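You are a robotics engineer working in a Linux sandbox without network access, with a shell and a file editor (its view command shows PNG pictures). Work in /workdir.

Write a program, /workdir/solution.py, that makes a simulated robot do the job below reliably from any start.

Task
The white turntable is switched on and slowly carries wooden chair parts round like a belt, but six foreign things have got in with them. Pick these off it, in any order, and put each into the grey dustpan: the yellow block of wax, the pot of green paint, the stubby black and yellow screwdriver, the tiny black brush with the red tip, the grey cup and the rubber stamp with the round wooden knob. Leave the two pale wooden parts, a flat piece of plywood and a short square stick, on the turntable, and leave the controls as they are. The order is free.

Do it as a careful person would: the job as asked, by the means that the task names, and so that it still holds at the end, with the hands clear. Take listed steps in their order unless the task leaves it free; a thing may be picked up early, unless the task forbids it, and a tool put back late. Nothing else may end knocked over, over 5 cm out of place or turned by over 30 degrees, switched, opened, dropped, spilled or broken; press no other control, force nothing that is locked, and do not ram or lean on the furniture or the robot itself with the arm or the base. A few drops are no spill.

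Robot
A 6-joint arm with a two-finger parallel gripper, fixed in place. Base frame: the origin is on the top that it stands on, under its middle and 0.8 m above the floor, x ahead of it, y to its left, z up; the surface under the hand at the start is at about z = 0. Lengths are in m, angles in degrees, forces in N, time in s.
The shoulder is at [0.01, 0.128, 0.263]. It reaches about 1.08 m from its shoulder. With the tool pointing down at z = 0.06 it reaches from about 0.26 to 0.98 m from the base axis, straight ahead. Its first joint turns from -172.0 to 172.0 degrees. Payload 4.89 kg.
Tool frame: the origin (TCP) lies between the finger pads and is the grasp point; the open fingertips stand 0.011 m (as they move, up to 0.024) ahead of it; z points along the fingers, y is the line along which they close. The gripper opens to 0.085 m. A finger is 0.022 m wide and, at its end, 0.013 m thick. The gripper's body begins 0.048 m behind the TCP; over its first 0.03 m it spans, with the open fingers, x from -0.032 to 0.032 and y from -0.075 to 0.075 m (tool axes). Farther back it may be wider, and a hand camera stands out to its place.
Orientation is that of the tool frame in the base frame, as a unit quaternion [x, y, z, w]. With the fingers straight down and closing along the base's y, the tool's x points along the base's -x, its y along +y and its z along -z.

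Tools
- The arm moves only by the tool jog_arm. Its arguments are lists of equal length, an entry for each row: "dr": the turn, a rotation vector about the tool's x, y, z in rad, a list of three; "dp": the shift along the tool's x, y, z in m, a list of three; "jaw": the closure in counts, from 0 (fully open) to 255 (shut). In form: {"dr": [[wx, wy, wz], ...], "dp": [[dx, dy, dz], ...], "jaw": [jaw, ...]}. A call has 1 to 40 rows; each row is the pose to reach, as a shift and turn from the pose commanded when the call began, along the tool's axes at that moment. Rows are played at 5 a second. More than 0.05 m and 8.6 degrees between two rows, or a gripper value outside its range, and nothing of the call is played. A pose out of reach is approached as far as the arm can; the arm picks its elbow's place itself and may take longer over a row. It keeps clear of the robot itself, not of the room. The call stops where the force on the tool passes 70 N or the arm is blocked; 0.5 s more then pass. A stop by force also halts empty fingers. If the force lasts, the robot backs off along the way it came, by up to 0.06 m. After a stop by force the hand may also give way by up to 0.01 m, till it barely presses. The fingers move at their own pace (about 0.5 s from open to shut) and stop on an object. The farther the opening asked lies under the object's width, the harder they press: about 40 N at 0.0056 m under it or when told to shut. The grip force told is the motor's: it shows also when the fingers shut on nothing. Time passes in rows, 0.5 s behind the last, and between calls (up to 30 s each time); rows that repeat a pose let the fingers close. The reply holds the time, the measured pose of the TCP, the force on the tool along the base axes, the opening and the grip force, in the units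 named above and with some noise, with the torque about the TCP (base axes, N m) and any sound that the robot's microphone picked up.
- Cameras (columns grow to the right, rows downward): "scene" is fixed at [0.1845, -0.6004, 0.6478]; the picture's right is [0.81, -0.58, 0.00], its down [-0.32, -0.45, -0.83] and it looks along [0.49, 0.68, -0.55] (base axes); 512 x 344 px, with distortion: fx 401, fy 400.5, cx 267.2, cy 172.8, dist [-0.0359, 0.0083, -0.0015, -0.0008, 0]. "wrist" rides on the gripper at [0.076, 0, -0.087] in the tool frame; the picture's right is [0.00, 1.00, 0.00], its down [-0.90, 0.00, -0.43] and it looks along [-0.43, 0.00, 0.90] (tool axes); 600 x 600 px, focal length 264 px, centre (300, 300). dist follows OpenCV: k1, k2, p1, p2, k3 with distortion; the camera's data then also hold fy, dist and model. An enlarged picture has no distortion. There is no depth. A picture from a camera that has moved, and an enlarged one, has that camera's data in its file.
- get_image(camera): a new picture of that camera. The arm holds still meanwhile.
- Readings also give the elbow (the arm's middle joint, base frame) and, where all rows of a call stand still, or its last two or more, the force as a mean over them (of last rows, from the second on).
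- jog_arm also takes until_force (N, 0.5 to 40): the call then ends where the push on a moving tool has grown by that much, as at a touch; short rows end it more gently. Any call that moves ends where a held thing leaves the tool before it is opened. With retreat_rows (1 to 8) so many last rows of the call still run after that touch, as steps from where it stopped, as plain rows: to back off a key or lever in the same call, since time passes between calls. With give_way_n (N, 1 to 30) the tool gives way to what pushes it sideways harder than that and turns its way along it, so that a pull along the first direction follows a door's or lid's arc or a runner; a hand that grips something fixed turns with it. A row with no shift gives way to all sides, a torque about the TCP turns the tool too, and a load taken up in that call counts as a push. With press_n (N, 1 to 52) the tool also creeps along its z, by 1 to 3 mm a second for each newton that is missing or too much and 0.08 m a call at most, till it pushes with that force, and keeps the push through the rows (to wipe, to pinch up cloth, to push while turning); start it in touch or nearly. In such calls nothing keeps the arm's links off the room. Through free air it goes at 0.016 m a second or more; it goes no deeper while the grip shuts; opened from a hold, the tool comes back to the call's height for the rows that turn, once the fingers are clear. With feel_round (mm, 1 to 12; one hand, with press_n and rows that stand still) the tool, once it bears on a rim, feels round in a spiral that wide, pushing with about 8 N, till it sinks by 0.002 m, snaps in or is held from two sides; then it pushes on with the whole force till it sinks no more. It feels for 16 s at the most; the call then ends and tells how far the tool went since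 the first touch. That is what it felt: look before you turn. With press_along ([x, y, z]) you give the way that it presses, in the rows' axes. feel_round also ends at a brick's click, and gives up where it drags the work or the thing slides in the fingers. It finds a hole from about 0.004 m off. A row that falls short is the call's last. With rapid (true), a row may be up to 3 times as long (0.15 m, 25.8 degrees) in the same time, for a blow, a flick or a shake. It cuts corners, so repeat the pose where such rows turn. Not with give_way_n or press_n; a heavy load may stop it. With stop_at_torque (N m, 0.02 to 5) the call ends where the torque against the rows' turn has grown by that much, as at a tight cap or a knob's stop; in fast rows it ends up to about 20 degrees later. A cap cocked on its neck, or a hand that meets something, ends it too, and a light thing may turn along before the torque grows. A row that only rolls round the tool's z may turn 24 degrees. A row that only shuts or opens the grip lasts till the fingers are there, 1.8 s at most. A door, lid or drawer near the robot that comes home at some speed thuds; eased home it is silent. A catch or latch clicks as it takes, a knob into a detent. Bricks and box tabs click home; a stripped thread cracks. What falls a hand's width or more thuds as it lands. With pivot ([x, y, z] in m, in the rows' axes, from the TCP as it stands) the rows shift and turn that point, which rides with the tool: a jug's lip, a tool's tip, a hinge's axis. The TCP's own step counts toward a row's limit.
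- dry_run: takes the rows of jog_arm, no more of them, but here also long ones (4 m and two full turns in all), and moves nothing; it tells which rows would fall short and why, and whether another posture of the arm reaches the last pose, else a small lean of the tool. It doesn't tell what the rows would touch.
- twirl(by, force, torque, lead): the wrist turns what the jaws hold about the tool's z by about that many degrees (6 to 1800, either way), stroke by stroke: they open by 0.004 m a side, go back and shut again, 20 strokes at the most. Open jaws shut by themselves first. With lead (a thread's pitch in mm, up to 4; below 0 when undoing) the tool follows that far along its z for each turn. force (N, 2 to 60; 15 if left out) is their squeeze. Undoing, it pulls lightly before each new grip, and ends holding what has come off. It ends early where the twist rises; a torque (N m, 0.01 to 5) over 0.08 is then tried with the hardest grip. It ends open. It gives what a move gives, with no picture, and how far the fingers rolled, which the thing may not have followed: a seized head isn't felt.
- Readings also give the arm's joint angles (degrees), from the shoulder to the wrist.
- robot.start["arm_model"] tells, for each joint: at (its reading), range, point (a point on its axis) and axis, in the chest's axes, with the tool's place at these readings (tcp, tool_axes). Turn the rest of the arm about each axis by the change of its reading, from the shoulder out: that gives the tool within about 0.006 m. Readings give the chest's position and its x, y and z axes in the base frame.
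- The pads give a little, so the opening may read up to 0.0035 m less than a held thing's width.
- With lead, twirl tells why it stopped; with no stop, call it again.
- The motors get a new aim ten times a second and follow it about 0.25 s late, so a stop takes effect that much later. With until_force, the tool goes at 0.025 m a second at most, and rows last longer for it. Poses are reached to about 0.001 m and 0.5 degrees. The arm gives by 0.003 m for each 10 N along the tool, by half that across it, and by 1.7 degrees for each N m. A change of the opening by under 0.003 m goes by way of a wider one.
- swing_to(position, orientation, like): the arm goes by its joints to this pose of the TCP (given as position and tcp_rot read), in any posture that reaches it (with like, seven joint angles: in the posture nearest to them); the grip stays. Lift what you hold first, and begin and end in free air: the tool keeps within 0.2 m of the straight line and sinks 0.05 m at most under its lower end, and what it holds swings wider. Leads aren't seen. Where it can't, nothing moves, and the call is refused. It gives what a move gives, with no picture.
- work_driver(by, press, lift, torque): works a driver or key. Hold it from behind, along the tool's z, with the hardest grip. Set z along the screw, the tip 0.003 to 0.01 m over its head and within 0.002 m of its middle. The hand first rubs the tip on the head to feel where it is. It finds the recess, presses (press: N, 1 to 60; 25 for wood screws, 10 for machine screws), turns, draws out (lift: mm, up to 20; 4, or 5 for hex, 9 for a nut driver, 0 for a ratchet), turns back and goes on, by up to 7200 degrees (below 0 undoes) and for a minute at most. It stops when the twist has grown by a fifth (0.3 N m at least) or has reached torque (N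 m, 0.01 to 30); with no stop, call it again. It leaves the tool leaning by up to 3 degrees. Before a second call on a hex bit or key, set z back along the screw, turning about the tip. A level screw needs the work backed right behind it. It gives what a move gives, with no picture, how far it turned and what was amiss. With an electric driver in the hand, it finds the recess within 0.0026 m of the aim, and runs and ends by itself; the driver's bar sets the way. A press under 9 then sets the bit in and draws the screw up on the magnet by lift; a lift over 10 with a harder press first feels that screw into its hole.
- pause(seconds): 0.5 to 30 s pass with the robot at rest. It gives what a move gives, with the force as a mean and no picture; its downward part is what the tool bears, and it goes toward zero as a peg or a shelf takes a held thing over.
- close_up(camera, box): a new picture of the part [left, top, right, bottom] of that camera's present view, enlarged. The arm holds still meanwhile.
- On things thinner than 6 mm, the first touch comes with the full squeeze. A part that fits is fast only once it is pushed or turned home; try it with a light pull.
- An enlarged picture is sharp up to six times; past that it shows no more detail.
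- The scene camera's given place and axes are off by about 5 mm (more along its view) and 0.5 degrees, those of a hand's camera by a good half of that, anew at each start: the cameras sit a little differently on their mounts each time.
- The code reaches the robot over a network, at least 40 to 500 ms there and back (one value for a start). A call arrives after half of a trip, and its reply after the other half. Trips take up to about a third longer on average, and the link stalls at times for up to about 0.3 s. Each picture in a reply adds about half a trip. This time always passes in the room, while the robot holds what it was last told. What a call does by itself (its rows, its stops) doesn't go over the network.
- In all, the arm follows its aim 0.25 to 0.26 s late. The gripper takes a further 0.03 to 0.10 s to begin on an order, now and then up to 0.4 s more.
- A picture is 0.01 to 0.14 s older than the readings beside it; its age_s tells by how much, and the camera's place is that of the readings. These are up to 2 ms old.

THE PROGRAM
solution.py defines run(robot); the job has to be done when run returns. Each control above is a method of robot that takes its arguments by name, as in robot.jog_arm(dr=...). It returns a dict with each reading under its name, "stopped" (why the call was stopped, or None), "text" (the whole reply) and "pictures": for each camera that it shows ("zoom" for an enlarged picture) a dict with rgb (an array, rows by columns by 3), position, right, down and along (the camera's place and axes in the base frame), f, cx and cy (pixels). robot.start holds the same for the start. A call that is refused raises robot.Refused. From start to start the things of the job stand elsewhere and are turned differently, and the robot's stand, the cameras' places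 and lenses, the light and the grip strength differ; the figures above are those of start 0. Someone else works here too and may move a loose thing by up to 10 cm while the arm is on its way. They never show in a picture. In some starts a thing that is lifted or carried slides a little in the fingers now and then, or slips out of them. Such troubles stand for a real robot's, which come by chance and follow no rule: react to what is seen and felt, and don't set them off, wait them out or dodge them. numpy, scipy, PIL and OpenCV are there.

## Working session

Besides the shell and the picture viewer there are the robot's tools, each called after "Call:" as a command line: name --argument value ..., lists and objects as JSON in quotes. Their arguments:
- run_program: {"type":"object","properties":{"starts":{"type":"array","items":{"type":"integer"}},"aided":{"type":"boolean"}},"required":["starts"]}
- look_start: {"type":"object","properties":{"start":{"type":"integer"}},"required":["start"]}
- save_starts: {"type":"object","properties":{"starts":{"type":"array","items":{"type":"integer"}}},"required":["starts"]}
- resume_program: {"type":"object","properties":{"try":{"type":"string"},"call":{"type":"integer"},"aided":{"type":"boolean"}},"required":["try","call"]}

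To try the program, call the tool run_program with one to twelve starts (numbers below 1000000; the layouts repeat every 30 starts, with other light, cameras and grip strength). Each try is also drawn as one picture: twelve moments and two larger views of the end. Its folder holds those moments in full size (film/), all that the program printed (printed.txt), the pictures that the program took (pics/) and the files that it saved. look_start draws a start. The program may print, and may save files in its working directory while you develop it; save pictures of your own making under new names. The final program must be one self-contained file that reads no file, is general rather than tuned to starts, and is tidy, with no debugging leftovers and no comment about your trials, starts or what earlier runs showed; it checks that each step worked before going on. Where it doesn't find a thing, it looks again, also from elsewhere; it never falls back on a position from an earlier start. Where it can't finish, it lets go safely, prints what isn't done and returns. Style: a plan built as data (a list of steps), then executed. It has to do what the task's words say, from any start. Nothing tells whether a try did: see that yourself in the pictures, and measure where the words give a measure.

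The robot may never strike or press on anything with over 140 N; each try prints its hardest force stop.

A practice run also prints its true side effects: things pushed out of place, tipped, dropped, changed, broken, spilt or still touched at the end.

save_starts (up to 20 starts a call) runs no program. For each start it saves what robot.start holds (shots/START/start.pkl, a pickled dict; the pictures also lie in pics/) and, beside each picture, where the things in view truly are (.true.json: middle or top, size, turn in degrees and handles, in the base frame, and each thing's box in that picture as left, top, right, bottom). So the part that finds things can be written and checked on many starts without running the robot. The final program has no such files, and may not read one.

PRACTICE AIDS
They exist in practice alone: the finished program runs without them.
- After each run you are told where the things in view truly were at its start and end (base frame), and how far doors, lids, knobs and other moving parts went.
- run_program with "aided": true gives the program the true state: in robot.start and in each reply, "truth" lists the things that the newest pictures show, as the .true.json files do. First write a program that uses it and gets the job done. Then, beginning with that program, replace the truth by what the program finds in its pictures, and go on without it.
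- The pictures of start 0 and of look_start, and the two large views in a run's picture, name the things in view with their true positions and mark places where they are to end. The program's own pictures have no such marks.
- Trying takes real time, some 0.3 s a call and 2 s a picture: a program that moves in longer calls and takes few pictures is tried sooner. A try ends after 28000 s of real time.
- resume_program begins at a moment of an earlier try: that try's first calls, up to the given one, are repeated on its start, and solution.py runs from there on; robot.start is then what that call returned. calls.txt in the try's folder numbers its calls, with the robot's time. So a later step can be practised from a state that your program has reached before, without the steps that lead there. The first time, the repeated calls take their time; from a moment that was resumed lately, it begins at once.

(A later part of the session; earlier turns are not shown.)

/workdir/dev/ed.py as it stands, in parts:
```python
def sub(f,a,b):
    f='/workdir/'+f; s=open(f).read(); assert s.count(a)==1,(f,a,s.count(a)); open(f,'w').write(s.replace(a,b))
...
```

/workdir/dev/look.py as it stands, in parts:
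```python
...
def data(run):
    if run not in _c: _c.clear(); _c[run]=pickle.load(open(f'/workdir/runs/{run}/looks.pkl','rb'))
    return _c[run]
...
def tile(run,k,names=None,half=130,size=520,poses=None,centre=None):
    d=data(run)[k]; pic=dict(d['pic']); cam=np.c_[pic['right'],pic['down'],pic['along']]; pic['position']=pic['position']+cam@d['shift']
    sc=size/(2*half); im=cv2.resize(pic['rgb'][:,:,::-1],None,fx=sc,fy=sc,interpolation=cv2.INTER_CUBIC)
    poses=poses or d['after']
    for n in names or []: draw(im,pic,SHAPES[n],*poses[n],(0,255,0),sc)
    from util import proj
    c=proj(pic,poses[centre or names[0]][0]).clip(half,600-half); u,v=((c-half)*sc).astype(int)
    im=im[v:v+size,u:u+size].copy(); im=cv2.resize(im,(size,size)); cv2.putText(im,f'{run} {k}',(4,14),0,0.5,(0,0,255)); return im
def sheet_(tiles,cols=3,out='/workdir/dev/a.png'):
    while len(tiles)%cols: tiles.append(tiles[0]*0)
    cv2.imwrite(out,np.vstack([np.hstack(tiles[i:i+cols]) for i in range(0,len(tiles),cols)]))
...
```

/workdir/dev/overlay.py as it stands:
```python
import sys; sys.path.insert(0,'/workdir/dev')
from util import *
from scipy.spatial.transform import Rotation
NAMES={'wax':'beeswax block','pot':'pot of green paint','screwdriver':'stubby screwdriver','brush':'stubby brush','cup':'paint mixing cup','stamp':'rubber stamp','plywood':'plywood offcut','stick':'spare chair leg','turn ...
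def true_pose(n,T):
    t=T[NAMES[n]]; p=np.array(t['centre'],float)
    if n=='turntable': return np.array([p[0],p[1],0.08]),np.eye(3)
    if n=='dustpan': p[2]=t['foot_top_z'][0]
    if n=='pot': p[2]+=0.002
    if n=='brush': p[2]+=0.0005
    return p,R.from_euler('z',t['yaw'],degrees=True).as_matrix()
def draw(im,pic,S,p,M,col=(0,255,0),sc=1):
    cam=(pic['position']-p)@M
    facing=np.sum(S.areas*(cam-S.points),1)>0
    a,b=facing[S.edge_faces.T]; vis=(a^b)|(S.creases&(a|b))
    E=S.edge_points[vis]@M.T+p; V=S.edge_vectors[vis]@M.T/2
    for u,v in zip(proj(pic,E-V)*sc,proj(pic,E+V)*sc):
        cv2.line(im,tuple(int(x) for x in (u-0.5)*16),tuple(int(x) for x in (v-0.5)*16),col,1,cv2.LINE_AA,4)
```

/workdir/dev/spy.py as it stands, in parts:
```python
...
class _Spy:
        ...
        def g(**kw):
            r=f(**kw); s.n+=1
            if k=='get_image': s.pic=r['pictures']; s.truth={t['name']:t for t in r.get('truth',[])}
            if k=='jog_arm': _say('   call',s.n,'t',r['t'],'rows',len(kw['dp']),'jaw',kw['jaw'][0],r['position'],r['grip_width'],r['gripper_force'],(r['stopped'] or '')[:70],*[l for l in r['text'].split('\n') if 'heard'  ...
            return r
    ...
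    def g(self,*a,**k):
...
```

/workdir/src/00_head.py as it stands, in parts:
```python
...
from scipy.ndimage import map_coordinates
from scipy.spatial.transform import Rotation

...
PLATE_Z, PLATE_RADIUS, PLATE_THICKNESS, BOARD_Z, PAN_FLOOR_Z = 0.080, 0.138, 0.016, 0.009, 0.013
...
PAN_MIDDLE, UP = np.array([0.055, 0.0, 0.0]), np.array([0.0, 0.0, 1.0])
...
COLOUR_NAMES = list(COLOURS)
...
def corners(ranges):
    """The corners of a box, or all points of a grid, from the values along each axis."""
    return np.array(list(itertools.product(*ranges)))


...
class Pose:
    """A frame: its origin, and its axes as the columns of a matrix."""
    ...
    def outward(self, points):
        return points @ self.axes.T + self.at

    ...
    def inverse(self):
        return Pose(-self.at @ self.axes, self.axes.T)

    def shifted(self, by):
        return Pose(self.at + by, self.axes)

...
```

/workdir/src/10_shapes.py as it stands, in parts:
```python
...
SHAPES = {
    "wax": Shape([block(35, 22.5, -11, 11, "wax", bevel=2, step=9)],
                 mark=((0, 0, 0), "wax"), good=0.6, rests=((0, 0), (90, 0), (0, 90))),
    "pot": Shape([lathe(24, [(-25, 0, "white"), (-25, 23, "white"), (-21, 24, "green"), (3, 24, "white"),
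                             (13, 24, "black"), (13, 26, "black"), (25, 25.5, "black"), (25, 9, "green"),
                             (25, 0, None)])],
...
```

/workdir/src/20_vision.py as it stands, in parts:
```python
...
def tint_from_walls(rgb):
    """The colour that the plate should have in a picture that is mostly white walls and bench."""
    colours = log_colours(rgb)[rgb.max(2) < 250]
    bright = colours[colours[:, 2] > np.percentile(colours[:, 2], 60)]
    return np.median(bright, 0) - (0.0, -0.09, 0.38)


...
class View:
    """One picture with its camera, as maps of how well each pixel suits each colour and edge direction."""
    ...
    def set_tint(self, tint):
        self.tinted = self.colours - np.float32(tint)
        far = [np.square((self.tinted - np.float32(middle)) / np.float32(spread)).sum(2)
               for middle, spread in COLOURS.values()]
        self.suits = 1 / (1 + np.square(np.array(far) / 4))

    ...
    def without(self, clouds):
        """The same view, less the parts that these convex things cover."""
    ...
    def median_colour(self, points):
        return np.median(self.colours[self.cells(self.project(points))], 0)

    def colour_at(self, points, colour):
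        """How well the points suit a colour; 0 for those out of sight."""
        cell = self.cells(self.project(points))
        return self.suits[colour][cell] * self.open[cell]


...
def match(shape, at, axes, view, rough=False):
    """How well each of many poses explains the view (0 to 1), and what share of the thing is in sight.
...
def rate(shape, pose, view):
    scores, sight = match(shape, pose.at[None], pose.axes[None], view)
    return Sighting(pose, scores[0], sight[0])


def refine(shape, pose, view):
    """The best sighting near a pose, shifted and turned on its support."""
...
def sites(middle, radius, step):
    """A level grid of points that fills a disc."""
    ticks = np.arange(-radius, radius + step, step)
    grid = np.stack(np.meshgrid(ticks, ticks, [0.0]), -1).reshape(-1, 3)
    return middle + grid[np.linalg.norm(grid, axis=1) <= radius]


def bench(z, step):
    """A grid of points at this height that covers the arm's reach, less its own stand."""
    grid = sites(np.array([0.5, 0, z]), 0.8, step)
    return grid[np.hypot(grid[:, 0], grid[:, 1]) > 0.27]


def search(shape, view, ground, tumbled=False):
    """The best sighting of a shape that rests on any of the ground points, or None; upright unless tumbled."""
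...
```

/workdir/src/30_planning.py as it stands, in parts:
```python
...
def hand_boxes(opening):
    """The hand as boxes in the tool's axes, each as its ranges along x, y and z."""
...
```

```bash
cd /workdir && head -30 runs/024_start248/log.txt; ls runs/024_start248 runs/024_start248/pics | head -40; cat dev/look.py; cat dev/spy.py; cat dev/build.sh; cat dev/ed.py
```

```text
find_turntable
   call 2 t 8.9 rows 22 jaw 0 [0.7913, -0.0432, 0.3489] 0.0849 0.0 
   call 4 t 14.0 rows 14 jaw 0 [0.5296, 0.0003, 0.4209] 0.0849 0.1 
   call 6 t 19.2 rows 16 jaw 0 [0.4208, -0.3032, 0.4201] 0.0849 0.1 
   call 8 t 26.7 rows 28 jaw 0 [0.419, 0.303, 0.422] 0.0849 0.1 
  !! find_turntable Trouble('the turntable was not found')
let_go
   call 10 t 29.1 rows 3 jaw 0 [0.419, 0.3029, 0.4221] 0.0849 0.1 
find_turntable
   call 12 t 35.6 rows 24 jaw 0 [0.7912, -0.0443, 0.3469] 0.0849 0.0 
find_dustpan
   call 14 t 46.9 rows 14 jaw 0 [0.5276, -0.0266, 0.4196] 0.0849 0.1 
time_turntable
   call 16 t 53.4 rows 14 jaw 0 [0.7904, -0.0425, 0.3318] 0.0849 0.1 
  look 0 cpu 1.8 dustpan[ 0 -2](0.88) stamp[2 1](0.69) cup[2 0](0.77) pot[1 0](0.67) screwdriver[1 0](0.67) wax[ 0 -1](0.89) brush[3 1](0.64) plywood[1 0](0.86) stick[0 0](0.84)
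  look 1 cpu 2.9 dustpan[ 0 -2](0.88) stamp[2 1](0.69) cup[2 0](0.78) pot[1 0](0.67) screwdriver[1 0](0.66) wax[0 0](0.87) brush[3 1](0.63) plywood[3 0](0.82) stick[0 0](0.82)
  spin 0.0 hub [ 0.858 -0.046  0.08 ] wall -45.0 -0.188 shift [ 2.65 -0.15 -2.4 ]
survey
   call 20 t 62.5 rows 3 jaw 0 [0.7883, -0.0413, 0.3307] 0.0849 0.0 
  look 2 cpu 1.6 dustpan[ 0 -2](0.88) stamp[2 1](0.68) cup[2 0](0.78) pot[1 0](0.66) screwdriver[2 0](0.67) wax[ 0 -1](0.87) brush[2 0](0.63) plywood[ 3 -1](0.87) stick[0 0](0.86)
   call 22 t 67.7 rows 13 jaw 0 [0.5393, -0.0275, 0.3291] 0.0849 0.2 
  look 3 cpu 1.4 dustpan[-2  0](0.81) stamp[2 1] cup[2 0] pot[1 0] screwdriver[2 0] wax[ 0 -1](0.76) brush[2 0] plywood(0.77) stick
   choose_grip stamp at [0.789 0.02  0.147] lean [-0.  0.  0.] twist 16 w 34 open 56 gap 9.0 cpu 0.6
   choose_grip cup at [0.864 0.043 0.122] lean [-0.  0.  0.] twist 11 w 60 open 82 gap 9.0 cpu 0.4
   choose_grip pot at [ 0.856 -0.137  0.125] lean [-0.  0.  0.] twist 19 w 52 open 74 gap 9.0 cpu 0.3
   choose_grip screwdriver at [ 0.953 -0.086  0.105] lean [-0.  0.  0.] twist 26 w 34 open 56 gap 9.0 cpu 1.2
   choose_grip wax at [ 0.779 -0.09   0.106] lean [-0.  0.  0.] twist 42 w 45 open 67 gap 9.0 cpu 0.5
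   choose_grip brush at [ 0.94  -0.005  0.104] lean [-0.  0.  0.] twist 36 w 5 open 16 gap 6.6 cpu 1.9
pick stamp
   choose_grip stamp at [0.789 0.02  0.147] lean [-0.  0.  0.] twist 16 w 34 open 56 gap 9.0 cpu 0.4
runs/024_start248:
calls.txt
film
film.png
log.txt
looks.pkl
pics
printed.txt
solution.py

runs/024_start248/pics:
000_scene.json
000_scene.png
000_wrist.json
000_wrist.png
001_scene.json
001_scene.png
004_wrist.json
004_wrist.png
006_wrist.json
006_wrist.png
009_wrist.json
009_wrist.png
012_wrist.json
012_wrist.png
014_scene.json
014_scene.png
017_wrist.json
017_wrist.png
020_wrist.json
020_wrist.png
023_wrist.json
023_wrist.png
025_wrist.json
025_wrist.png
028_wrist.json
028_wrist.png
031_wrist.json
031_wrist.png
034_wrist.json
import sys,glob,pickle; sys.path.insert(0,'/workdir/dev'); sys.path.insert(0,'/workdir')
from overlay import draw,true_pose,NAMES
exec(''.join(open(f).read() for f in sorted(glob.glob('/workdir/src/*.py'))))
np.set_printoptions(precision=2,suppress=True,linewidth=200)
_c={}
def data(run):
    if run not in _c: _c.clear(); _c[run]=pickle.load(open(f'/workdir/runs/{run}/looks.pkl','rb'))
    return _c[run]
def view_of(d):
    v=View(d['pic'],d['tint']); v.camera=v.camera.shifted(v.camera.axes@d['shift'])
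    tool=Pose(*d['tool']); hand=[corners(b) for b in hand_boxes(d['opening']) if b[2].max()>-0.08]
    load=[Pose(*d['in_hand']).outward(SHAPES[d['held']].cloud)] if d['held'] else []
    return v.without(tool.outward(c) for c in hand+load)
def tile(run,k,names=None,half=130,size=520,poses=None,centre=None):
    d=data(run)[k]; pic=dict(d['pic']); cam=np.c_[pic['right'],pic['down'],pic['along']]; pic['position']=pic['position']+cam@d['shift']
    sc=size/(2*half); im=cv2.resize(pic['rgb'][:,:,::-1],None,fx=sc,fy=sc,interpolation=cv2.INTER_CUBIC)
    poses=poses or d['after']
    for n in names or []: draw(im,pic,SHAPES[n],*poses[n],(0,255,0),sc)
    from util import proj
    c=proj(pic,poses[centre or names[0]][0]).clip(half,600-half); u,v=((c-half)*sc).astype(int)
    im=im[v:v+size,u:u+size].copy(); im=cv2.resize(im,(size,size)); cv2.putText(im,f'{run} {k}',(4,14),0,0.5,(0,0,255)); return im
def sheet_(tiles,cols=3,out='/workdir/dev/a.png'):
    while len(tiles)%cols: tiles.append(tiles[0]*0)
    cv2.imwrite(out,np.vstack([np.hstack(tiles[i:i+cols]) for i in range(0,len(tiles),cols)]))
def job_at(run,k):
    d=data(run)[k]; j=Job.__new__(Job); j.poses={n:Pose(*p) for n,p in d['before'].items()}; j.seen=set(d['seen_before']); j.lost=set(); j.held=d['held']; j.spin=0
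    return j,view_of(d),d


# ======== development only
import pickle, os
_NAMES={'wax':'beeswax block','pot':'pot of green paint','screwdriver':'stubby screwdriver','brush':'stubby brush','cup':'paint mixing cup','stamp':'rubber stamp','plywood':'plywood offcut','stick':'spare chair leg','turntable':'turntable plate','dustpan':'dustpan'}
np.set_printoptions(precision=3,suppress=True,linewidth=200)
_LOG=[]; _DATA=[]; _run=run
def _say(*a): _LOG.append(' '.join(str(x) for x in a))
class _Spy:
    def __init__(s,r): s._r=r; s.start=r.start; s.Refused=r.Refused; s.truth={}; s.n=0; s.pic=None
    def __getattr__(s,k):
        f=getattr(s._r,k)
        def g(**kw):
            r=f(**kw); s.n+=1
            if k=='get_image': s.pic=r['pictures']; s.truth={t['name']:t for t in r.get('truth',[])}
            if k=='jog_arm': _say('   call',s.n,'t',r['t'],'rows',len(kw['dp']),'jaw',kw['jaw'][0],r['position'],r['grip_width'],r['gripper_force'],(r['stopped'] or '')[:70],*[l for l in r['text'].split('\n') if 'heard' in l])
            return r
        return g
def _wrap(name):
    f=getattr(Job,name)
    def g(self,*a,**k):
        if name not in('look',): _say(name,*a)
        before={n:p for n,p in self.poses.items()}; seen=set(self.seen); t0=time.process_time()
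        try: r=f(self,*a,**k)
        except Exception as e: _say('  !!',name,repr(e)); raise
        if name=='look':
            T=self.robot.truth; out=[]
            for n,p in self.poses.items():
                if n=='turntable': continue
                e=f'{np.round((p.at-T[_NAMES[n]]["centre"])[:2]*1000).astype(int)}' if _NAMES[n] in T else ''
                mv=np.linalg.norm(p.at-before[n].at) if n in before else 0
                out.append(f"{n}{'' if n in self.seen else '?'}{e}{'(%.2f)'%_SC[n] if n in _SC else ''}{' MOVED %d'%(mv*1000) if mv>0.008 else ''}")
            _say('  look',len(_DATA),'cpu %.1f'%(time.process_time()-t0),*out); _SC.clear()
            _DATA.append(dict(pic=self.robot.pic['wrist'],truth=T,tint=self.tint,shift=self.shift,tool=(self.arm.pose.at,self.arm.pose.axes),opening=self.arm.opening,held=self.held,in_hand=self.in_hand and (self.in_hand.at,self.in_hand.axes),
                before={n:(p.at,p.axes) for n,p in before.items()},seen_before=seen,after={n:(p.at,p.axes) for n,p in self.poses.items()},seen=set(self.seen),wall=self.arm.wall and (self.arm.wall.at,self.arm.wall.axes)))
        if name=='time_turntable': _say('  spin',self.spin,'hub',self.hub,'wall',np.degrees(heading(self.arm.wall.axes[:,0])).round(),self.arm.wall.inward(self.hub)[0].round(3),'shift',self.shift*1000)
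        return r
    setattr(Job,name,g)
for _n in ('look','find_turntable','find_dustpan','time_turntable','survey','pick','put','confirm','let_go'): _wrap(_n)
_SC={}; _rate=rate
def rate(shape,pose,view):
    s=_rate(shape,pose,view); n=[k for k,v in SHAPES.items() if v is shape][0]
    if s.sight>=0.5: _SC[n]=max(_SC.get(n,0),s.score)
    return s
def _wrap2(name):
    f=globals()[name]
    def g(n,*a):
        t0=time.process_time(); r=f(n,*a)
        _say('  ',name,n,r and f'at {r.tool.at} lean {np.degrees(lean_and_yaw(r.tool.axes)[0]).round()} twist {np.degrees(twist(r.tool.at,r.tool.axes)):.0f} w {r.width*1000:.0f} open {r.opening*1000:.0f} gap {r.gap*1000:.1f}','cpu %.1f'%(time.process_time()-t0))
        return r
    globals()[name]=g
_wrap2('choose_grip'); _wrap2('choose_place')
def run(robot):
    try: _run(_Spy(robot))
    finally:
        open('log.txt','w').write('\n'.join(_LOG)+'\n'); pickle.dump(_DATA,open('looks.pkl','wb'))
#!/bin/bash
cd /workdir; cat src/*.py > solution.py
[ "$1" = dev ] && cat dev/spy.py >> solution.py
python3 -c "import solution" && wc -l solution.py
def sub(f,a,b):
    f='/workdir/'+f; s=open(f).read(); assert s.count(a)==1,(f,a,s.count(a)); open(f,'w').write(s.replace(a,b))
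def between(f,a,b,new):
    f='/workdir/'+f; s=open(f).read(); i=s.index(a); j=s.index(b,i) if b else len(s); open(f,'w').write(s[:i]+new+s[j:])
```

```bash
cd /workdir && cat > dev/t_tt.py <<'E'
import sys,json; sys.path.insert(0,'/workdir/dev')
from look import *
def load(p):
    j=json.load(open(p+'.json')); j['rgb']=cv2.imread(p+'.png')[:,:,::-1].copy(); return j
if __name__=='__main__':
    shape=SHAPES['turntable']; hub=np.array([0.858,-0.046,0.08]); ims=[]
    for n in ['001_scene','004_wrist','006_wrist','009_wrist','012_wrist','014_scene','017_wrist']:
        pic=load('/workdir/runs/024_start248/pics/'+n)
        t=tint_from_walls(pic['rgb']); v=View(pic,t)
        r=search(shape,v,bench(PLATE_Z-PLATE_THICKNESS,shape.step))
        own=v.median_colour(sites(hub,0.12,0.004))
        s1=rate(shape,Pose(hub,np.eye(3)),v)
        v.set_tint(own); s2=rate(shape,Pose(hub,np.eye(3)),v)
        spots=sites(hub,0.06,0.002); sc=match(shape,spots,np.tile(np.eye(3),(len(spots),1,1)),v)[0]
        print(n,'walls',t,'own',own,'rough',r and (r.pose.at,round(r.score,2)),'true %.2f own %.2f best %.2f'%(s1.score,s2.score,sc.max()),spots[sc.argmax()])
        ims.append(cv2.resize(pic['rgb'][:,:,::-1],(450,450)))
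    sheet_(ims,4)
E
python3 dev/t_tt.py; cat runs/024_start248/pics/004_wrist.json
```

```text
001_scene walls [0.01 0.19 5.01] own [0.01 0.21 4.89] rough (array([ 0.86, -0.05,  0.08]), np.float64(0.6)) true 0.57 own 0.59 best 0.62 [ 0.86 -0.05  0.08]
004_wrist walls [0.1  0.17 4.81] own [0.02 0.09 5.39] rough (array([1.1 , 0.16, 0.08]), np.float64(0.21)) true 0.23 own 0.43 best 0.46 [ 0.86 -0.05  0.08]
006_wrist walls [0.04 0.2  4.84] own [0.03 0.08 5.37] rough (array([ 0.91, -0.04,  0.08]), np.float64(0.28)) true 0.30 own 0.42 best 0.43 [ 0.85 -0.05  0.08]
009_wrist walls [0.04 0.16 4.82] own [0.03 0.15 5.25] rough (array([ 0.55, -0.06,  0.08]), np.float64(0.4)) true 0.31 own 0.39 best 0.45 [ 0.86 -0.05  0.08]
012_wrist walls [0.04 0.2  4.87] own [0.02 0.02 5.5 ] rough (array([0.44, 0.74, 0.08]), np.float64(0.3)) true 0.26 own 0.31 best 0.47 [ 0.82 -0.04  0.08]
014_scene walls [0.01 0.18 5.01] own [0.01 0.21 4.87] rough (array([ 0.86, -0.05,  0.08]), np.float64(0.6)) true 0.57 own 0.60 best 0.63 [ 0.86 -0.05  0.08]
017_wrist walls [0.06 0.19 4.79] own [0.03 0.14 5.3 ] rough (array([ 0.91, -0.05,  0.08]), np.float64(0.31)) true 0.40 own 0.49 best 0.51 [ 0.86 -0.05  0.08]
{"position": [0.7139, -0.0396, 0.4351], "right": [0.0584, 0.9983, -0.0019], "down": [0.9007, -0.0519, 0.4315], "along": [0.4306, -0.0269, -0.9022], "f": 264.0, "cx": 300.0, "cy": 300.0, "age_s": 0.099}
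```

View /workdir/dev/a.png

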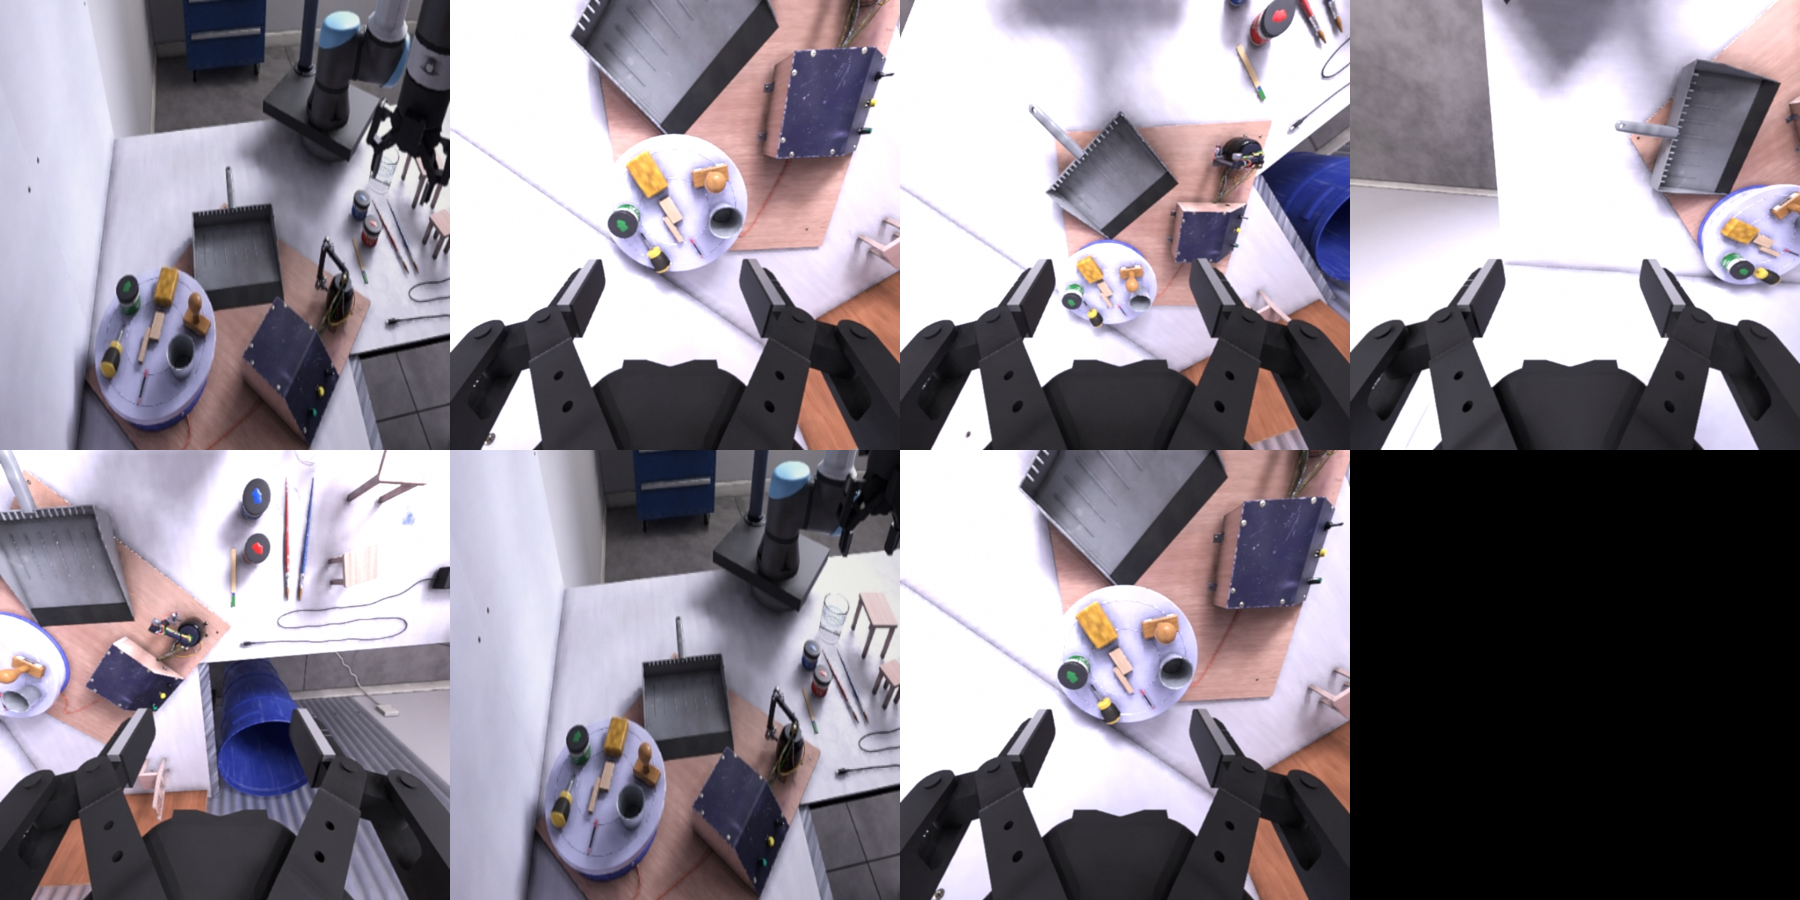

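```bash
cd /workdir && cat > dev/t_tt2.py <<'E'
import sys,json,os; sys.path.insert(0,'/workdir/dev')
from t_tt import *
from multiprocessing import Pool
shape=SHAPES['turntable']
def one(run):
    try:
        d=data(run)[0]
        hub=np.array(d['truth']['turntable plate']['centre']) if 'turntable plate' in d['truth'] else d['after']['turntable'][0]
    except Exception as e: return None
    hub=np.array([*hub[:2],0.08])
    if not os.path.exists(f'/workdir/runs/{run}/pics/004_wrist.png'): return None
    sp=load(f'/workdir/runs/{run}/pics/001_scene'); w=View(sp,tint_from_walls(sp['rgb']))
    r=search(shape,w,bench(PLATE_Z-PLATE_THICKNESS,shape.step))
    pic=load(f'/workdir/runs/{run}/pics/004_wrist'); v=View(pic,d['tint']); v.camera=v.camera.shifted(v.camera.axes@d['shift'])
    cam=Pose(np.array(pic['position']),np.c_[pic['right'],pic['down'],pic['along']])
    toolcam=Pose(np.array([0.076,0,-0.087]),np.c_[[0,1,0],[-0.9026,0,-0.4305],[-0.4305,0,0.9026]])
    tool=cam*toolcam.inverse()
    v=v.without(tool.outward(corners(b)) for b in hand_boxes(0.085) if b[2].max()>-0.08)
    v.set_tint(v.median_colour(sites(r.pose.at,0.12,0.004)))
    spots=sites(r.pose.at,0.06,0.002); ax=np.tile(np.eye(3),(len(spots),1,1))
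    sc=match(shape,spots,ax,v)[0]; a=(sc.max(),np.linalg.norm(spots[sc.argmax()]-hub)*1000)
    v.suits[0]=np.maximum(v.suits[0],pic['rgb'].min(2)>240)
    sc=match(shape,spots,ax,v)[0]; b=(sc.max(),np.linalg.norm(spots[sc.argmax()]-hub)*1000)
    return run,r.score,np.linalg.norm(r.pose.at-hub)*1000,*a,*b
runs=sorted(os.path.basename(os.path.dirname(p)) for p in glob.glob('/workdir/runs/*/looks.pkl'))
seen={}
for r in runs: seen[r.split('start')[1]]=r
with Pool(8) as p: R=[x for x in p.map(one,list(seen.values())) if x]
for x in sorted(R,key=lambda x:x[3])[:16]: print(x[0],np.array(x[1:]))
A=np.array([x[1:] for x in R]); print(len(A),A.min(0),np.median(A,0),A.max(0))
E
nproc; time python3 dev/t_tt2.py
```

```text
2multiprocessing.pool.RemoteTraceback: 
"""
Traceback (most recent call last):
  File "/workdir/dev/t_tt2.py", line 12, in one
    sp=load(f'/workdir/runs/{run}/pics/001_scene'); w=View(sp,tint_from_walls(sp['rgb']))
  File "/workdir/dev/t_tt.py", line 4, in load
    j=json.load(open(p+'.json')); j['rgb']=cv2.imread(p+'.png')[:,:,::-1].copy(); return j
                ~~~~^^^^^^^^^^^
FileNotFoundError: [Errno 2] No such file or directory: '/workdir/runs/015_start72/pics/001_scene.json'
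"""

The above exception was the direct cause of the following exception:

Traceback (most recent call last):
  File "/workdir/dev/t_tt2.py", line 28, in <module>
    with Pool(8) as p: R=[x for x in p.map(one,list(seen.values())) if x]
                                     ~~~~~^^^^^^^^^^^^^^^^^^^^^^^^^
FileNotFoundError: [Errno 2] No such file or directory: '/workdir/runs/015_start72/pics/001_scene.json'

real	0m28.812s
user	0m45.002s
sys	0m8.436s
```

```bash
cd /workdir && sed -i "s#    if not os.path.exists(f'/workdir/runs/{run}/pics/004_wrist.png'): return None#    if not (os.path.exists(f'/workdir/runs/{run}/pics/004_wrist.png') and os.path.exists(f'/workdir/runs/{run}/pics/001_scene.png')): return None#; s/Pool(8)/Pool(2)/" dev/t_tt2.py && time OMP_NUM_THREADS=1 python3 dev/t_tt2.py
```

```text
024_start248 [0.6  1.52 0.44 2.54 0.56 2.54]
017_start85 [0.63 2.83 0.62 0.   0.65 2.  ]
016_start80 [ 0.68 23.16  0.65  0.79  0.65  0.79]
020_start96 [ 0.65 12.07  0.65  2.57  0.65  2.57]
016_start82 [0.64 2.41 0.66 2.93 0.66 2.93]
024_start200 [ 0.61 18.84  0.66  2.47  0.67  2.47]
017_start88 [ 0.68 10.2   0.67  0.    0.67  2.  ]
017_start87 [ 0.69 15.23  0.68  0.    0.68  0.  ]
019_start94 [0.62 6.74 0.68 2.31 0.68 2.31]
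024_start247 [0.64 6.29 0.68 2.91 0.68 2.91]
020_start102 [ 0.64 12.82  0.69  1.1   0.69  1.1 ]
024_start226 [ 0.63 10.91  0.69  2.36  0.69  2.36]
016_start76 [0.64 7.14 0.69 1.52 0.69 1.52]
024_start206 [0.63 4.49 0.7  3.49 0.7  3.49]
020_start100 [0.65 7.27 0.7  2.22 0.7  2.22]
15 [0.6  1.52 0.44 0.   0.56 0.  ] [0.64 7.27 0.68 2.31 0.68 2.31] [ 0.69 23.16  0.7   3.49  0.7   3.49]
real	0m23.842s
user	0m37.946s
sys	0m4.615s
```

```bash
cd /workdir && cat > dev/t_tt3.py <<'E'
import sys,json,os; sys.path.insert(0,'/workdir/dev')
from t_tt import *
from multiprocessing import Pool
shape=SHAPES['turntable']
def one(s):
    st=pickle.load(open(f'/workdir/shots/{s}/start.pkl','rb')); sp=st['pictures']['scene']
    T=json.load(open(glob.glob(f'/workdir/shots/{s}/pics/*scene.true.json')[0]))
    T=T if isinstance(T,list) else T.get('things',T)
    hub=np.array([t for t in T if t['name']=='turntable plate'][0]['centre']); hub[2]=0.08
    w=View(sp,tint_from_walls(sp['rgb'])); out=[]
    for k in range(2):
        r=search(shape,w,bench(PLATE_Z-PLATE_THICKNESS,shape.step)); out+=[r.score,np.linalg.norm(r.pose.at-hub)*1000]
        w.suits[0]=np.maximum(w.suits[0],sp['rgb'].min(2)>240)
    return s,*out,(sp['rgb'].min(2)>240).mean()
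with Pool(2) as p: R=p.map(one,sorted(os.listdir('/workdir/shots'),key=int))
for x in sorted(R,key=lambda x:x[1])[:12]: print(x[0],np.array(x[1:]))
A=np.array([x[1:] for x in R]); print(len(A),A.min(0),np.median(A,0),A.max(0))
E
ls shots/0 shots/0/pics; time OMP_NUM_THREADS=1 python3 dev/t_tt3.py
```

```text
shots/0:
pics
start.pkl

shots/0/pics:
000_scene.json
000_scene.png
000_scene.true.json
000_wrist.json
000_wrist.png
000_wrist.true.jsonmultiprocessing.pool.RemoteTraceback: 
"""
Traceback (most recent call last):
  File "/workdir/dev/t_tt3.py", line 9, in one
    hub=np.array([t for t in T if t['name']=='turntable plate'][0]['centre']); hub[2]=0.08
                 ~~~~~~~~~~~~~~~~~~~~~~~~~~~~~~~~~~~~~~~~~~~~~~^^^
IndexError: list index out of range
"""

The above exception was the direct cause of the following exception:

Traceback (most recent call last):
  File "/workdir/dev/t_tt3.py", line 15, in <module>
    with Pool(2) as p: R=p.map(one,sorted(os.listdir('/workdir/shots'),key=int))
                         ~~~~~^^^^^^^^^^^^^^^^^^^^^^^^^^^^^^^^^^^^^^^^^^^^^^^^^^
IndexError: list index out of range

real	0m1.233s
user	0m1.015s
sys	0m0.222s
```

```bash
cd /workdir && for s in $(ls shots | sort -n); do grep -q 'turntable plate' shots/$s/pics/000_scene.true.json || echo -n "$s "; done; echo; python3 -c "
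import json;T=json.load(open('shots/0/pics/000_scene.true.json'));print([t['name'] for t in T])"; cat dev/t_scene.py | head -30
```

```text
0 1 2 3 4 5 6 7 8 9 10 11 12 14 15 16 17 18 19 20 22 23 24 25 26 28 200 201 202 203 204 205 206 207 209 210 211 215 216 217 218 222 223 224 226 228 229 230 231 232 233 234 235 236 237 238 239 240 241 242 243 244 245 246 247 248 249 250 253 254 255 256 257 258 
import sys,time; sys.path.insert(0,'/workdir/dev')
from overlay import *
exec(''.join(open(f'/workdir/src/{f}.py').read() for f in ('00_head','10_shapes','20_vision')))
np.set_printoptions(precision=3,suppress=True,linewidth=200)
for s in range(30):
    st=pickle.load(open(f'shots/{s}/start.pkl','rb')); T={t['name']:t for t in json.load(open(f'shots/{s}/pics/000_scene.true.json'))['things']}
    pot=np.array(T['pot of green paint']['centre']); c=pot+([0.066,0.061,0] if pot[1]<-0.4 else [0.004,0.09,0])
    pic=st['pictures']['scene']; t0=time.time(); tint=tint_from_walls(pic['rgb']); v=View(pic,tint)
    ref=np.median(v.colours[v.cells(v.project(sites(c*[1,1,0]+[0,0,0.08],0.12,0.01)))],0)
    a=search(SHAPES['turntable'],[v],sites(np.array([0.5,0,PLATE_Z-0.016]),0.8,0.012)); t1=time.time()
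    b=search(SHAPES['dustpan'],[v],sites(np.array([0.5,0,BOARD_Z]),0.8,0.016)); t2=time.time()
    p,M=true_pose('dustpan',T)
    print(s,ref-tint,'plate',(a.pose.at-c)[:2],round(a.score,2),'pan',(b.pose.at-p)[:2],np.degrees(heading((M.T@b.pose.axes)[:,0])).round(),round(b.score,2),round(t1-t0,1),round(t2-t1,1))Traceback (most recent call last):
  File "<string>", line 2, in <module>
    import json;T=json.load(open('shots/0/pics/000_scene.true.json'));print([t['name'] for t in T])
                                                                             ~^^^^^^^^
TypeError: string indices must be integers, not 'str'
```

```bash
cd /workdir && python3 - <<'E'
import sys; sys.path.insert(0,'dev')
from ed import *
sub('dev/t_tt3.py',"hub=np.array([t for t in T if t['name']=='turntable plate'][0]['centre']); hub[2]=0.08",
 "P=[t['centre'] for t in T if t['name'] in ('pot of green paint','paint mixing cup','beeswax block','stubby brush','stubby screwdriver','rubber stamp')]; hub=np.mean(P,0); hub[2]=0.08")
E
time OMP_NUM_THREADS=1 python3 dev/t_tt3.py
```

```text
231 [ 0.46 43.17  0.54 28.84  0.03]
25 [ 0.47 42.72  0.47 42.72  0.  ]
202 [ 0.49 38.85  0.49 54.3   0.  ]
223 [ 0.5   8.67  0.51 10.11  0.21]
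0 [ 0.51 27.9   0.51 27.9   0.  ]
225 [ 0.52 19.27  0.56 19.27  0.14]
22 [ 0.52 23.39  0.52 47.13  0.  ]
203 [  0.54   7.8    0.5  678.73   0.39]
226 [ 0.55 37.77  0.55 37.77  0.  ]
204 [ 0.56 19.91  0.57 18.56  0.04]
15 [ 0.57 23.79  0.56  4.72  0.06]
29 [ 0.58 23.4   0.58 23.4   0.  ]
90 [0.46 2.27 0.47 2.27 0.  ] [ 0.65 10.98  0.65 11.02  0.01] [   0.74   43.17    0.74 1046.88    0.39]
real	1m10.645s
user	1m59.930s
sys	0m5.290s
```

```bash
cd /workdir && cat > dev/t_tt4.py <<'E'
import sys,json,os; sys.path.insert(0,'/workdir/dev')
from t_tt import *
from multiprocessing import Pool
shape=SHAPES['turntable']
def one(s):
    st=pickle.load(open(f'/workdir/shots/{s}/start.pkl','rb')); sp=st['pictures']['scene']
    T=json.load(open(glob.glob(f'/workdir/shots/{s}/pics/*scene.true.json')[0]))['things']
    P=[t['centre'] for t in T if t['name'] in ('pot of green paint','paint mixing cup','beeswax block','stubby brush','stubby screwdriver','rubber stamp')]; hub=np.mean(P,0); hub[2]=0.08
    w=View(sp,tint_from_walls(sp['rgb'])); g=bench(PLATE_Z-PLATE_THICKNESS,shape.step)
    r=search(shape,w,g); f=search(shape,w,g[np.linalg.norm(g-hub,axis=1)>0.12])
    w.set_tint(w.median_colour(sites(r.pose.at,0.12,0.004))); r2=refine(shape,r.pose,w)
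    w.set_tint(w.median_colour(sites(f.pose.at,0.12,0.004))); f2=refine(shape,f.pose,w)
    return s,r.score,r2.score,f.score,f2.score,*f.pose.at[:2],*hub[:2]
with Pool(2) as p: R=p.map(one,sorted(os.listdir('/workdir/shots'),key=int))
for x in sorted(R,key=lambda x:x[1])[:10]: print(x[0],np.array(x[1:]))
print()
for x in sorted(R,key=lambda x:-x[3])[:10]: print(x[0],np.array(x[1:]))
A=np.array([x[1:] for x in R]); print(len(A),A.min(0),np.median(A,0),A.max(0))
sheet_([cv2.imread(f'/workdir/shots/{x[0]}/pics/000_scene.png') for x in sorted(R,key=lambda x:x[1])[:6]],3)
E
time OMP_NUM_THREADS=1 python3 dev/t_tt4.py
```

```text
231 [ 0.46  0.56  0.36  0.38  0.92  0.03  0.8  -0.01]
25 [ 0.47  0.5   0.45  0.55  1.14 -0.06  0.85 -0.05]
202 [ 0.49  0.61  0.39  0.41  1.   -0.05  0.9  -0.07]
223 [ 0.5   0.52  0.43  0.46  0.66 -0.59  0.57 -0.54]
0 [ 0.51  0.57  0.35  0.37  0.95  0.02  0.84 -0.06]
225 [ 0.52  0.53  0.34  0.42  0.96  0.06  0.82 -0.01]
22 [ 0.52  0.52  0.39  0.6   1.09  0.13  0.9  -0.07]
203 [ 0.54  0.61  0.44  0.45  1.01  0.08  0.86 -0.04]
226 [ 0.55  0.6   0.46  0.45  0.96  0.02  0.86 -0.05]
204 [ 0.56  0.6   0.42  0.45  0.91  0.01  0.82 -0.01]

247 [ 0.64  0.65  0.57  0.66  1.25 -0.11  0.89 -0.08]
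243 [ 0.65  0.66  0.54  0.66  1.23 -0.08  0.86 -0.04]
205 [ 0.69  0.71  0.51  0.45  1.01  0.07  0.85 -0.05]
218 [ 0.63  0.64  0.5   0.7   1.12  0.21  0.86 -0.04]
237 [ 0.64  0.66  0.5   0.65  1.26 -0.13  0.9  -0.09]
21 [ 0.63  0.62  0.49  0.48  0.92  0.05  0.8  -0.01]
241 [ 0.7   0.7   0.49  0.48  0.96 -0.    0.85 -0.05]
26 [ 0.61  0.62  0.49  0.67  1.2  -0.02  0.85 -0.05]
28 [ 0.61  0.61  0.49  0.45  0.99  0.07  0.85 -0.04]
257 [ 0.66  0.67  0.49  0.49  0.97  0.    0.86 -0.04]
90 [ 0.46  0.5   0.32  0.34  0.28 -0.59  0.57 -0.54] [ 0.65  0.66  0.42  0.44  0.96  0.01  0.85 -0.05] [ 0.74  0.75  0.57  0.7   1.26  0.74  0.9  -0.01]
real	1m48.667s
user	3m4.004s
sys	0m6.961s
```

View /workdir/dev/a.png

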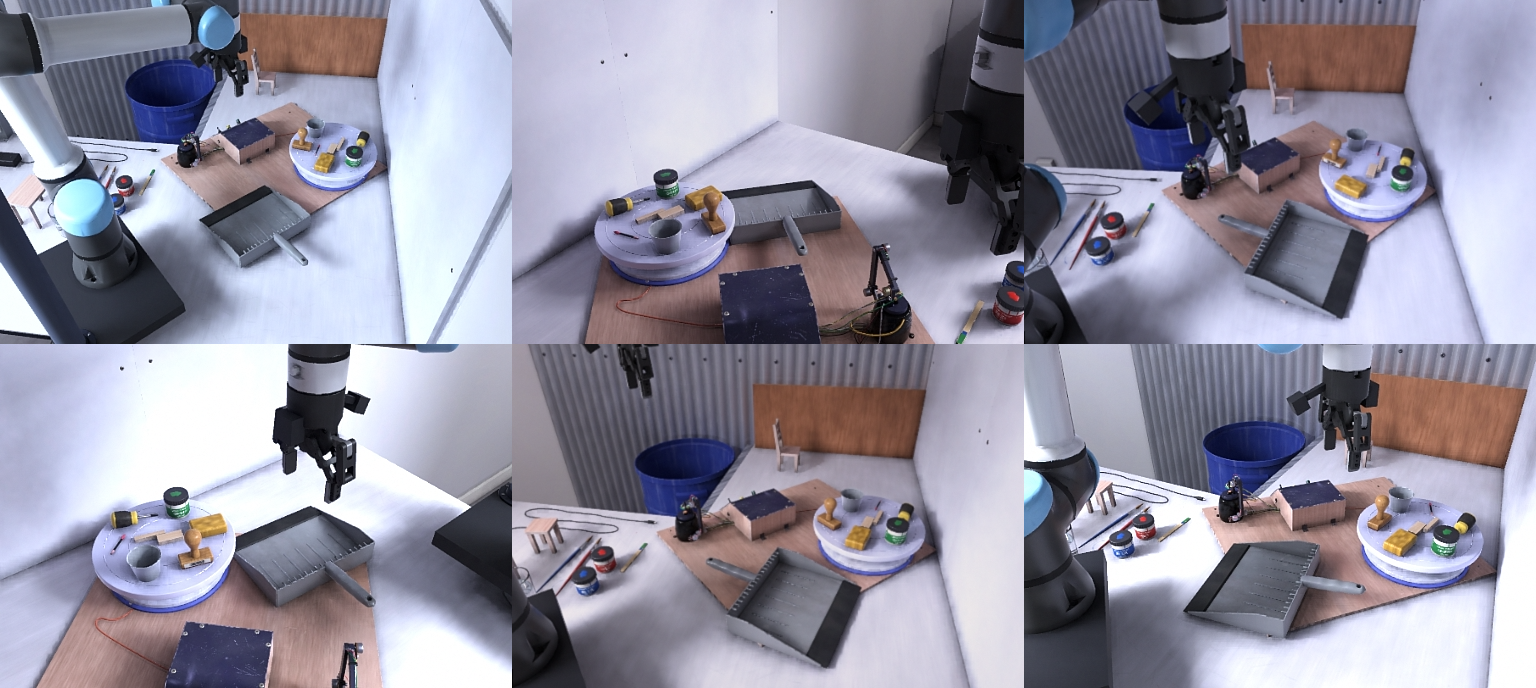

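```bash
cd /workdir && python3 - <<'E'
import sys; sys.path.insert(0,'dev')
from ed import *
sub('src/20_vision.py','''    grid = sites(np.array([0.5, 0, z]), 0.8, step)
    return grid[np.hypot(grid[:, 0], grid[:, 1]) > 0.27]
''','''    grid = sites(UP * z, 1.0, step)
    return grid[(np.hypot(grid[:, 0], grid[:, 1]) > 0.27) & (grid[:, 0] > -0.3)]


def search_turntable(view):
    """The best sighting of the plate among the places with something yellow on them, which a wall has not."""
    shape = SHAPES["turntable"]
    ground = bench(PLATE_Z - PLATE_THICKNESS, shape.step)
    tops = bench(PLATE_Z + 0.02, shape.step)
    yellow = np.maximum(*(view.colour_at(tops, COLOUR_NAMES.index(name)) for name in ("wax", "yellow")))
    distance = KDTree(tops[yellow > 0.5, :2]).query(ground[:, :2])[0]
    return search(shape, view, ground[distance < PLATE_RADIUS - 0.02])
''')
sub('src/00_head.py','from scipy.spatial.transform','from scipy.spatial import KDTree\nfrom scipy.spatial.transform')
E
cat > dev/t_tt5.py <<'E'
import sys,json,os; sys.path.insert(0,'/workdir/dev')
from t_tt import *
from multiprocessing import Pool
shape=SHAPES['turntable']
def one(s):
    st=pickle.load(open(f'/workdir/shots/{s}/start.pkl','rb')); sp=st['pictures']['scene']
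    T=json.load(open(glob.glob(f'/workdir/shots/{s}/pics/*scene.true.json')[0]))['things']
    P=[t['centre'] for t in T if t['name'] in ('pot of green paint','paint mixing cup','beeswax block','stubby brush','stubby screwdriver','rubber stamp')]; hub=np.mean(P,0); hub[2]=0.08
    w=View(sp,tint_from_walls(sp['rgb']))
    ground = bench(PLATE_Z - PLATE_THICKNESS, shape.step); tops = bench(PLATE_Z + 0.02, shape.step)
    yellow = np.maximum(*(w.colour_at(tops, COLOUR_NAMES.index(name)) for name in ("wax", "yellow")))
    g=ground[KDTree(tops[yellow > 0.5, :2]).query(ground[:, :2])[0]<PLATE_RADIUS-0.02]
    r=search_turntable(w); f=search(shape,w,g[np.linalg.norm(g-hub,axis=1)>0.12])
    n=((yellow>0.5)&(np.linalg.norm(tops-hub,axis=1)<0.118)).sum()
    return s,r.score,np.linalg.norm(r.pose.at-hub),n,len(g)/len(ground),f.score if f else 0,*(f.pose.at[:2] if f else (0,0)),*hub[:2]
with Pool(2) as p: R=p.map(one,sorted(os.listdir('/workdir/shots'),key=int))
for k,sg in ((1,1),(3,1),(5,-1)):
    for x in sorted(R,key=lambda x:sg*x[k])[:6]: print(x[0],np.array(x[1:]))
    print()
A=np.array([x[1:] for x in R]); print(len(A),A.min(0),np.median(A,0),A.max(0), 'margin',np.sort(A[:,0]-A[:,4])[:6])
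E
time OMP_NUM_THREADS=1 python3 dev/t_tt5.py
```

```text
225 [ 0.48  0.01 31.    0.05  0.35  0.92  0.01  0.82 -0.01]
202 [ 0.49  0.04 18.    0.04  0.36  0.87 -0.16  0.9  -0.07]
223 [ 0.5   0.01 18.    0.05  0.42  0.66 -0.59  0.57 -0.54]
231 [ 0.5   0.04 25.    0.05  0.37  0.9  -0.    0.8  -0.01]
254 [ 0.51  0.01 19.    0.05  0.33  0.95  0.01  0.85 -0.05]
22 [ 0.53  0.03 14.    0.04  0.33  0.99 -0.15  0.9  -0.07]

232 [ 0.66  0.02 12.    0.1   0.37  0.86 -0.17  0.9  -0.07]
22 [ 0.53  0.03 14.    0.04  0.33  0.99 -0.15  0.9  -0.07]
242 [ 0.7   0.02 14.    0.09  0.43  0.95  0.07  0.83 -0.01]
25 [ 0.54  0.   16.    0.05  0.4   0.95  0.03  0.85 -0.05]
234 [ 0.68  0.01 16.    0.05  0.37  0.96  0.    0.83 -0.01]
212 [ 0.68  0.02 17.    0.05  0.41  0.91  0.04  0.83 -0.01]

21 [ 0.62  0.02 26.    0.05  0.5   0.92  0.05  0.8  -0.01]
241 [ 0.7   0.02 24.    0.05  0.5   0.96 -0.    0.85 -0.05]
257 [ 0.67  0.01 23.    0.04  0.49  0.97  0.    0.86 -0.04]
211 [ 0.68  0.01 24.    0.04  0.48  0.96 -0.01  0.85 -0.05]
24 [ 0.65  0.01 27.    0.05  0.48  0.91  0.05  0.83 -0.01]
28 [ 0.61  0.   22.    0.05  0.47  0.97  0.    0.85 -0.04]

90 [ 0.48  0.   12.    0.04  0.28  0.66 -0.59  0.57 -0.54] [ 0.65  0.01 22.    0.05  0.4   0.95  0.    0.85 -0.05] [ 0.74  0.04 31.    0.1   0.5   1.    0.09  0.9  -0.01] margin [0.07 0.13 0.13 0.13 0.13 0.13]
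real	0m54.359s
user	1m29.516s
sys	0m4.048s
```

```bash
cd /workdir && cat > dev/t_tt6.py <<'E'
import sys,json,os; sys.path.insert(0,'/workdir/dev')
from t_tt import *
shape=SHAPES['turntable']; hub=np.array([0.858,-0.046,0.08]); d=data('024_start248')[0]
for n in ['004_wrist','017_wrist']:
  for gain in (1,1.1,1.25):
    pic=load('/workdir/runs/024_start248/pics/'+n); pic['rgb']=np.uint8((pic['rgb']*float(gain)).clip(0,255))
    v=View(pic,d['tint']); v.camera=v.camera.shifted(v.camera.axes@d['shift']); v.set_tint(v.median_colour(sites(hub,0.12,0.004)))
    spots=sites(hub+[0.01,0.011,0],0.06,0.002); ax=np.tile(np.eye(3),(len(spots),1,1))
    sc=match(shape,spots,ax,v)[0]; a=(sc.max(),np.linalg.norm(spots[sc.argmax()]-hub)*1000)
    v.suits[0]=np.maximum(v.suits[0],pic['rgb'].min(2)>240)
    sc=match(shape,spots,ax,v)[0]; b=(sc.max(),np.linalg.norm(spots[sc.argmax()]-hub)*1000)
    print(n,gain,np.array(a+b))
for run in sorted(glob.glob('/workdir/runs/024_*')+glob.glob('/workdir/runs/020_*')):
    run=os.path.basename(run); hub=data(run)[0]['after']['turntable'][0]
    for f in sorted(glob.glob(f'/workdir/runs/{run}/pics/0*_wrist.png'))[2:3 if run!='024_start248' else 5]:
        pic=load(f[:-4]); r=search_turntable(View(pic,tint_from_walls(pic['rgb'])))
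        print(run,f[-13:],np.array(pic['position']),r and (round(r.score,2),(r.pose.at-hub)*1000))
E
python3 dev/t_tt6.py
```

```text
004_wrist 1 [0.43 1.   0.56 1.  ]
004_wrist 1.1 [0.52 1.   0.54 1.  ]
004_wrist 1.25 [0.55 3.   0.55 3.  ]
017_wrist 1 [0.49 1.   0.57 1.  ]
017_wrist 1.1 [0.43 1.   0.56 1.  ]
017_wrist 1.25 [0.55 1.   0.56 1.  ]
020_start100 007_wrist.png [ 0.45 -0.    0.51] (np.float64(0.68), array([-6.05,  0.58,  0.  ]))
020_start101 006_wrist.png [ 0.45 -0.02  0.51] (np.float64(0.57), array([-3.6 , -2.84,  0.  ]))
020_start102 007_wrist.png [ 0.46 -0.01  0.51] (np.float64(0.62), array([3.07, 4.2 , 0.  ]))
020_start96 007_wrist.png [ 0.45 -0.04  0.51] (np.float64(0.58), array([-6.64, -1.83,  0.  ]))
020_start97 006_wrist.png [ 0.45 -0.04  0.51] (np.float64(0.5), array([-0.32, -1.26,  0.  ]))
020_start98 006_wrist.png [ 0.45 -0.02  0.5 ] (np.float64(0.65), array([-1.52,  4.57,  0.  ]))
020_start99 006_wrist.png [ 0.46 -0.02  0.51] (np.float64(0.63), array([ 0.26, -0.19,  0.  ]))
024_start2 006_wrist.png [ 0.46 -0.01  0.51] (np.float64(0.46), array([ 3.05, -2.88,  0.  ]))
024_start200 007_wrist.png [ 0.45 -0.01  0.51] (np.float64(0.67), array([-7.4 , -0.56,  0.  ]))
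024_start206 007_wrist.png [ 0.45 -0.02  0.51] (np.float64(0.66), array([ 5.12, -3.  ,  0.  ]))
024_start208 006_wrist.png [ 0.45 -0.03  0.51] (np.float64(0.62), array([-0.96, -4.68,  0.  ]))
024_start226 007_wrist.png [ 0.45 -0.03  0.51] (np.float64(0.66), array([1.61, 0.65, 0.  ]))
024_start247 007_wrist.png [ 0.45 -0.04  0.51] (np.float64(0.61), array([-2.08,  2.18,  0.  ]))
024_start248 006_wrist.png [ 0.45 -0.    0.51] (np.float64(0.28), array([40.89,  5.59,  0.  ]))
024_start248 009_wrist.png [ 0.36 -0.26  0.51] (np.float64(0.36), array([53.86, 10.63,  0.  ]))
024_start248 012_wrist.png [0.36 0.25 0.51] (np.float64(0.17), array([-232.38,  466.23,    0.  ]))
```

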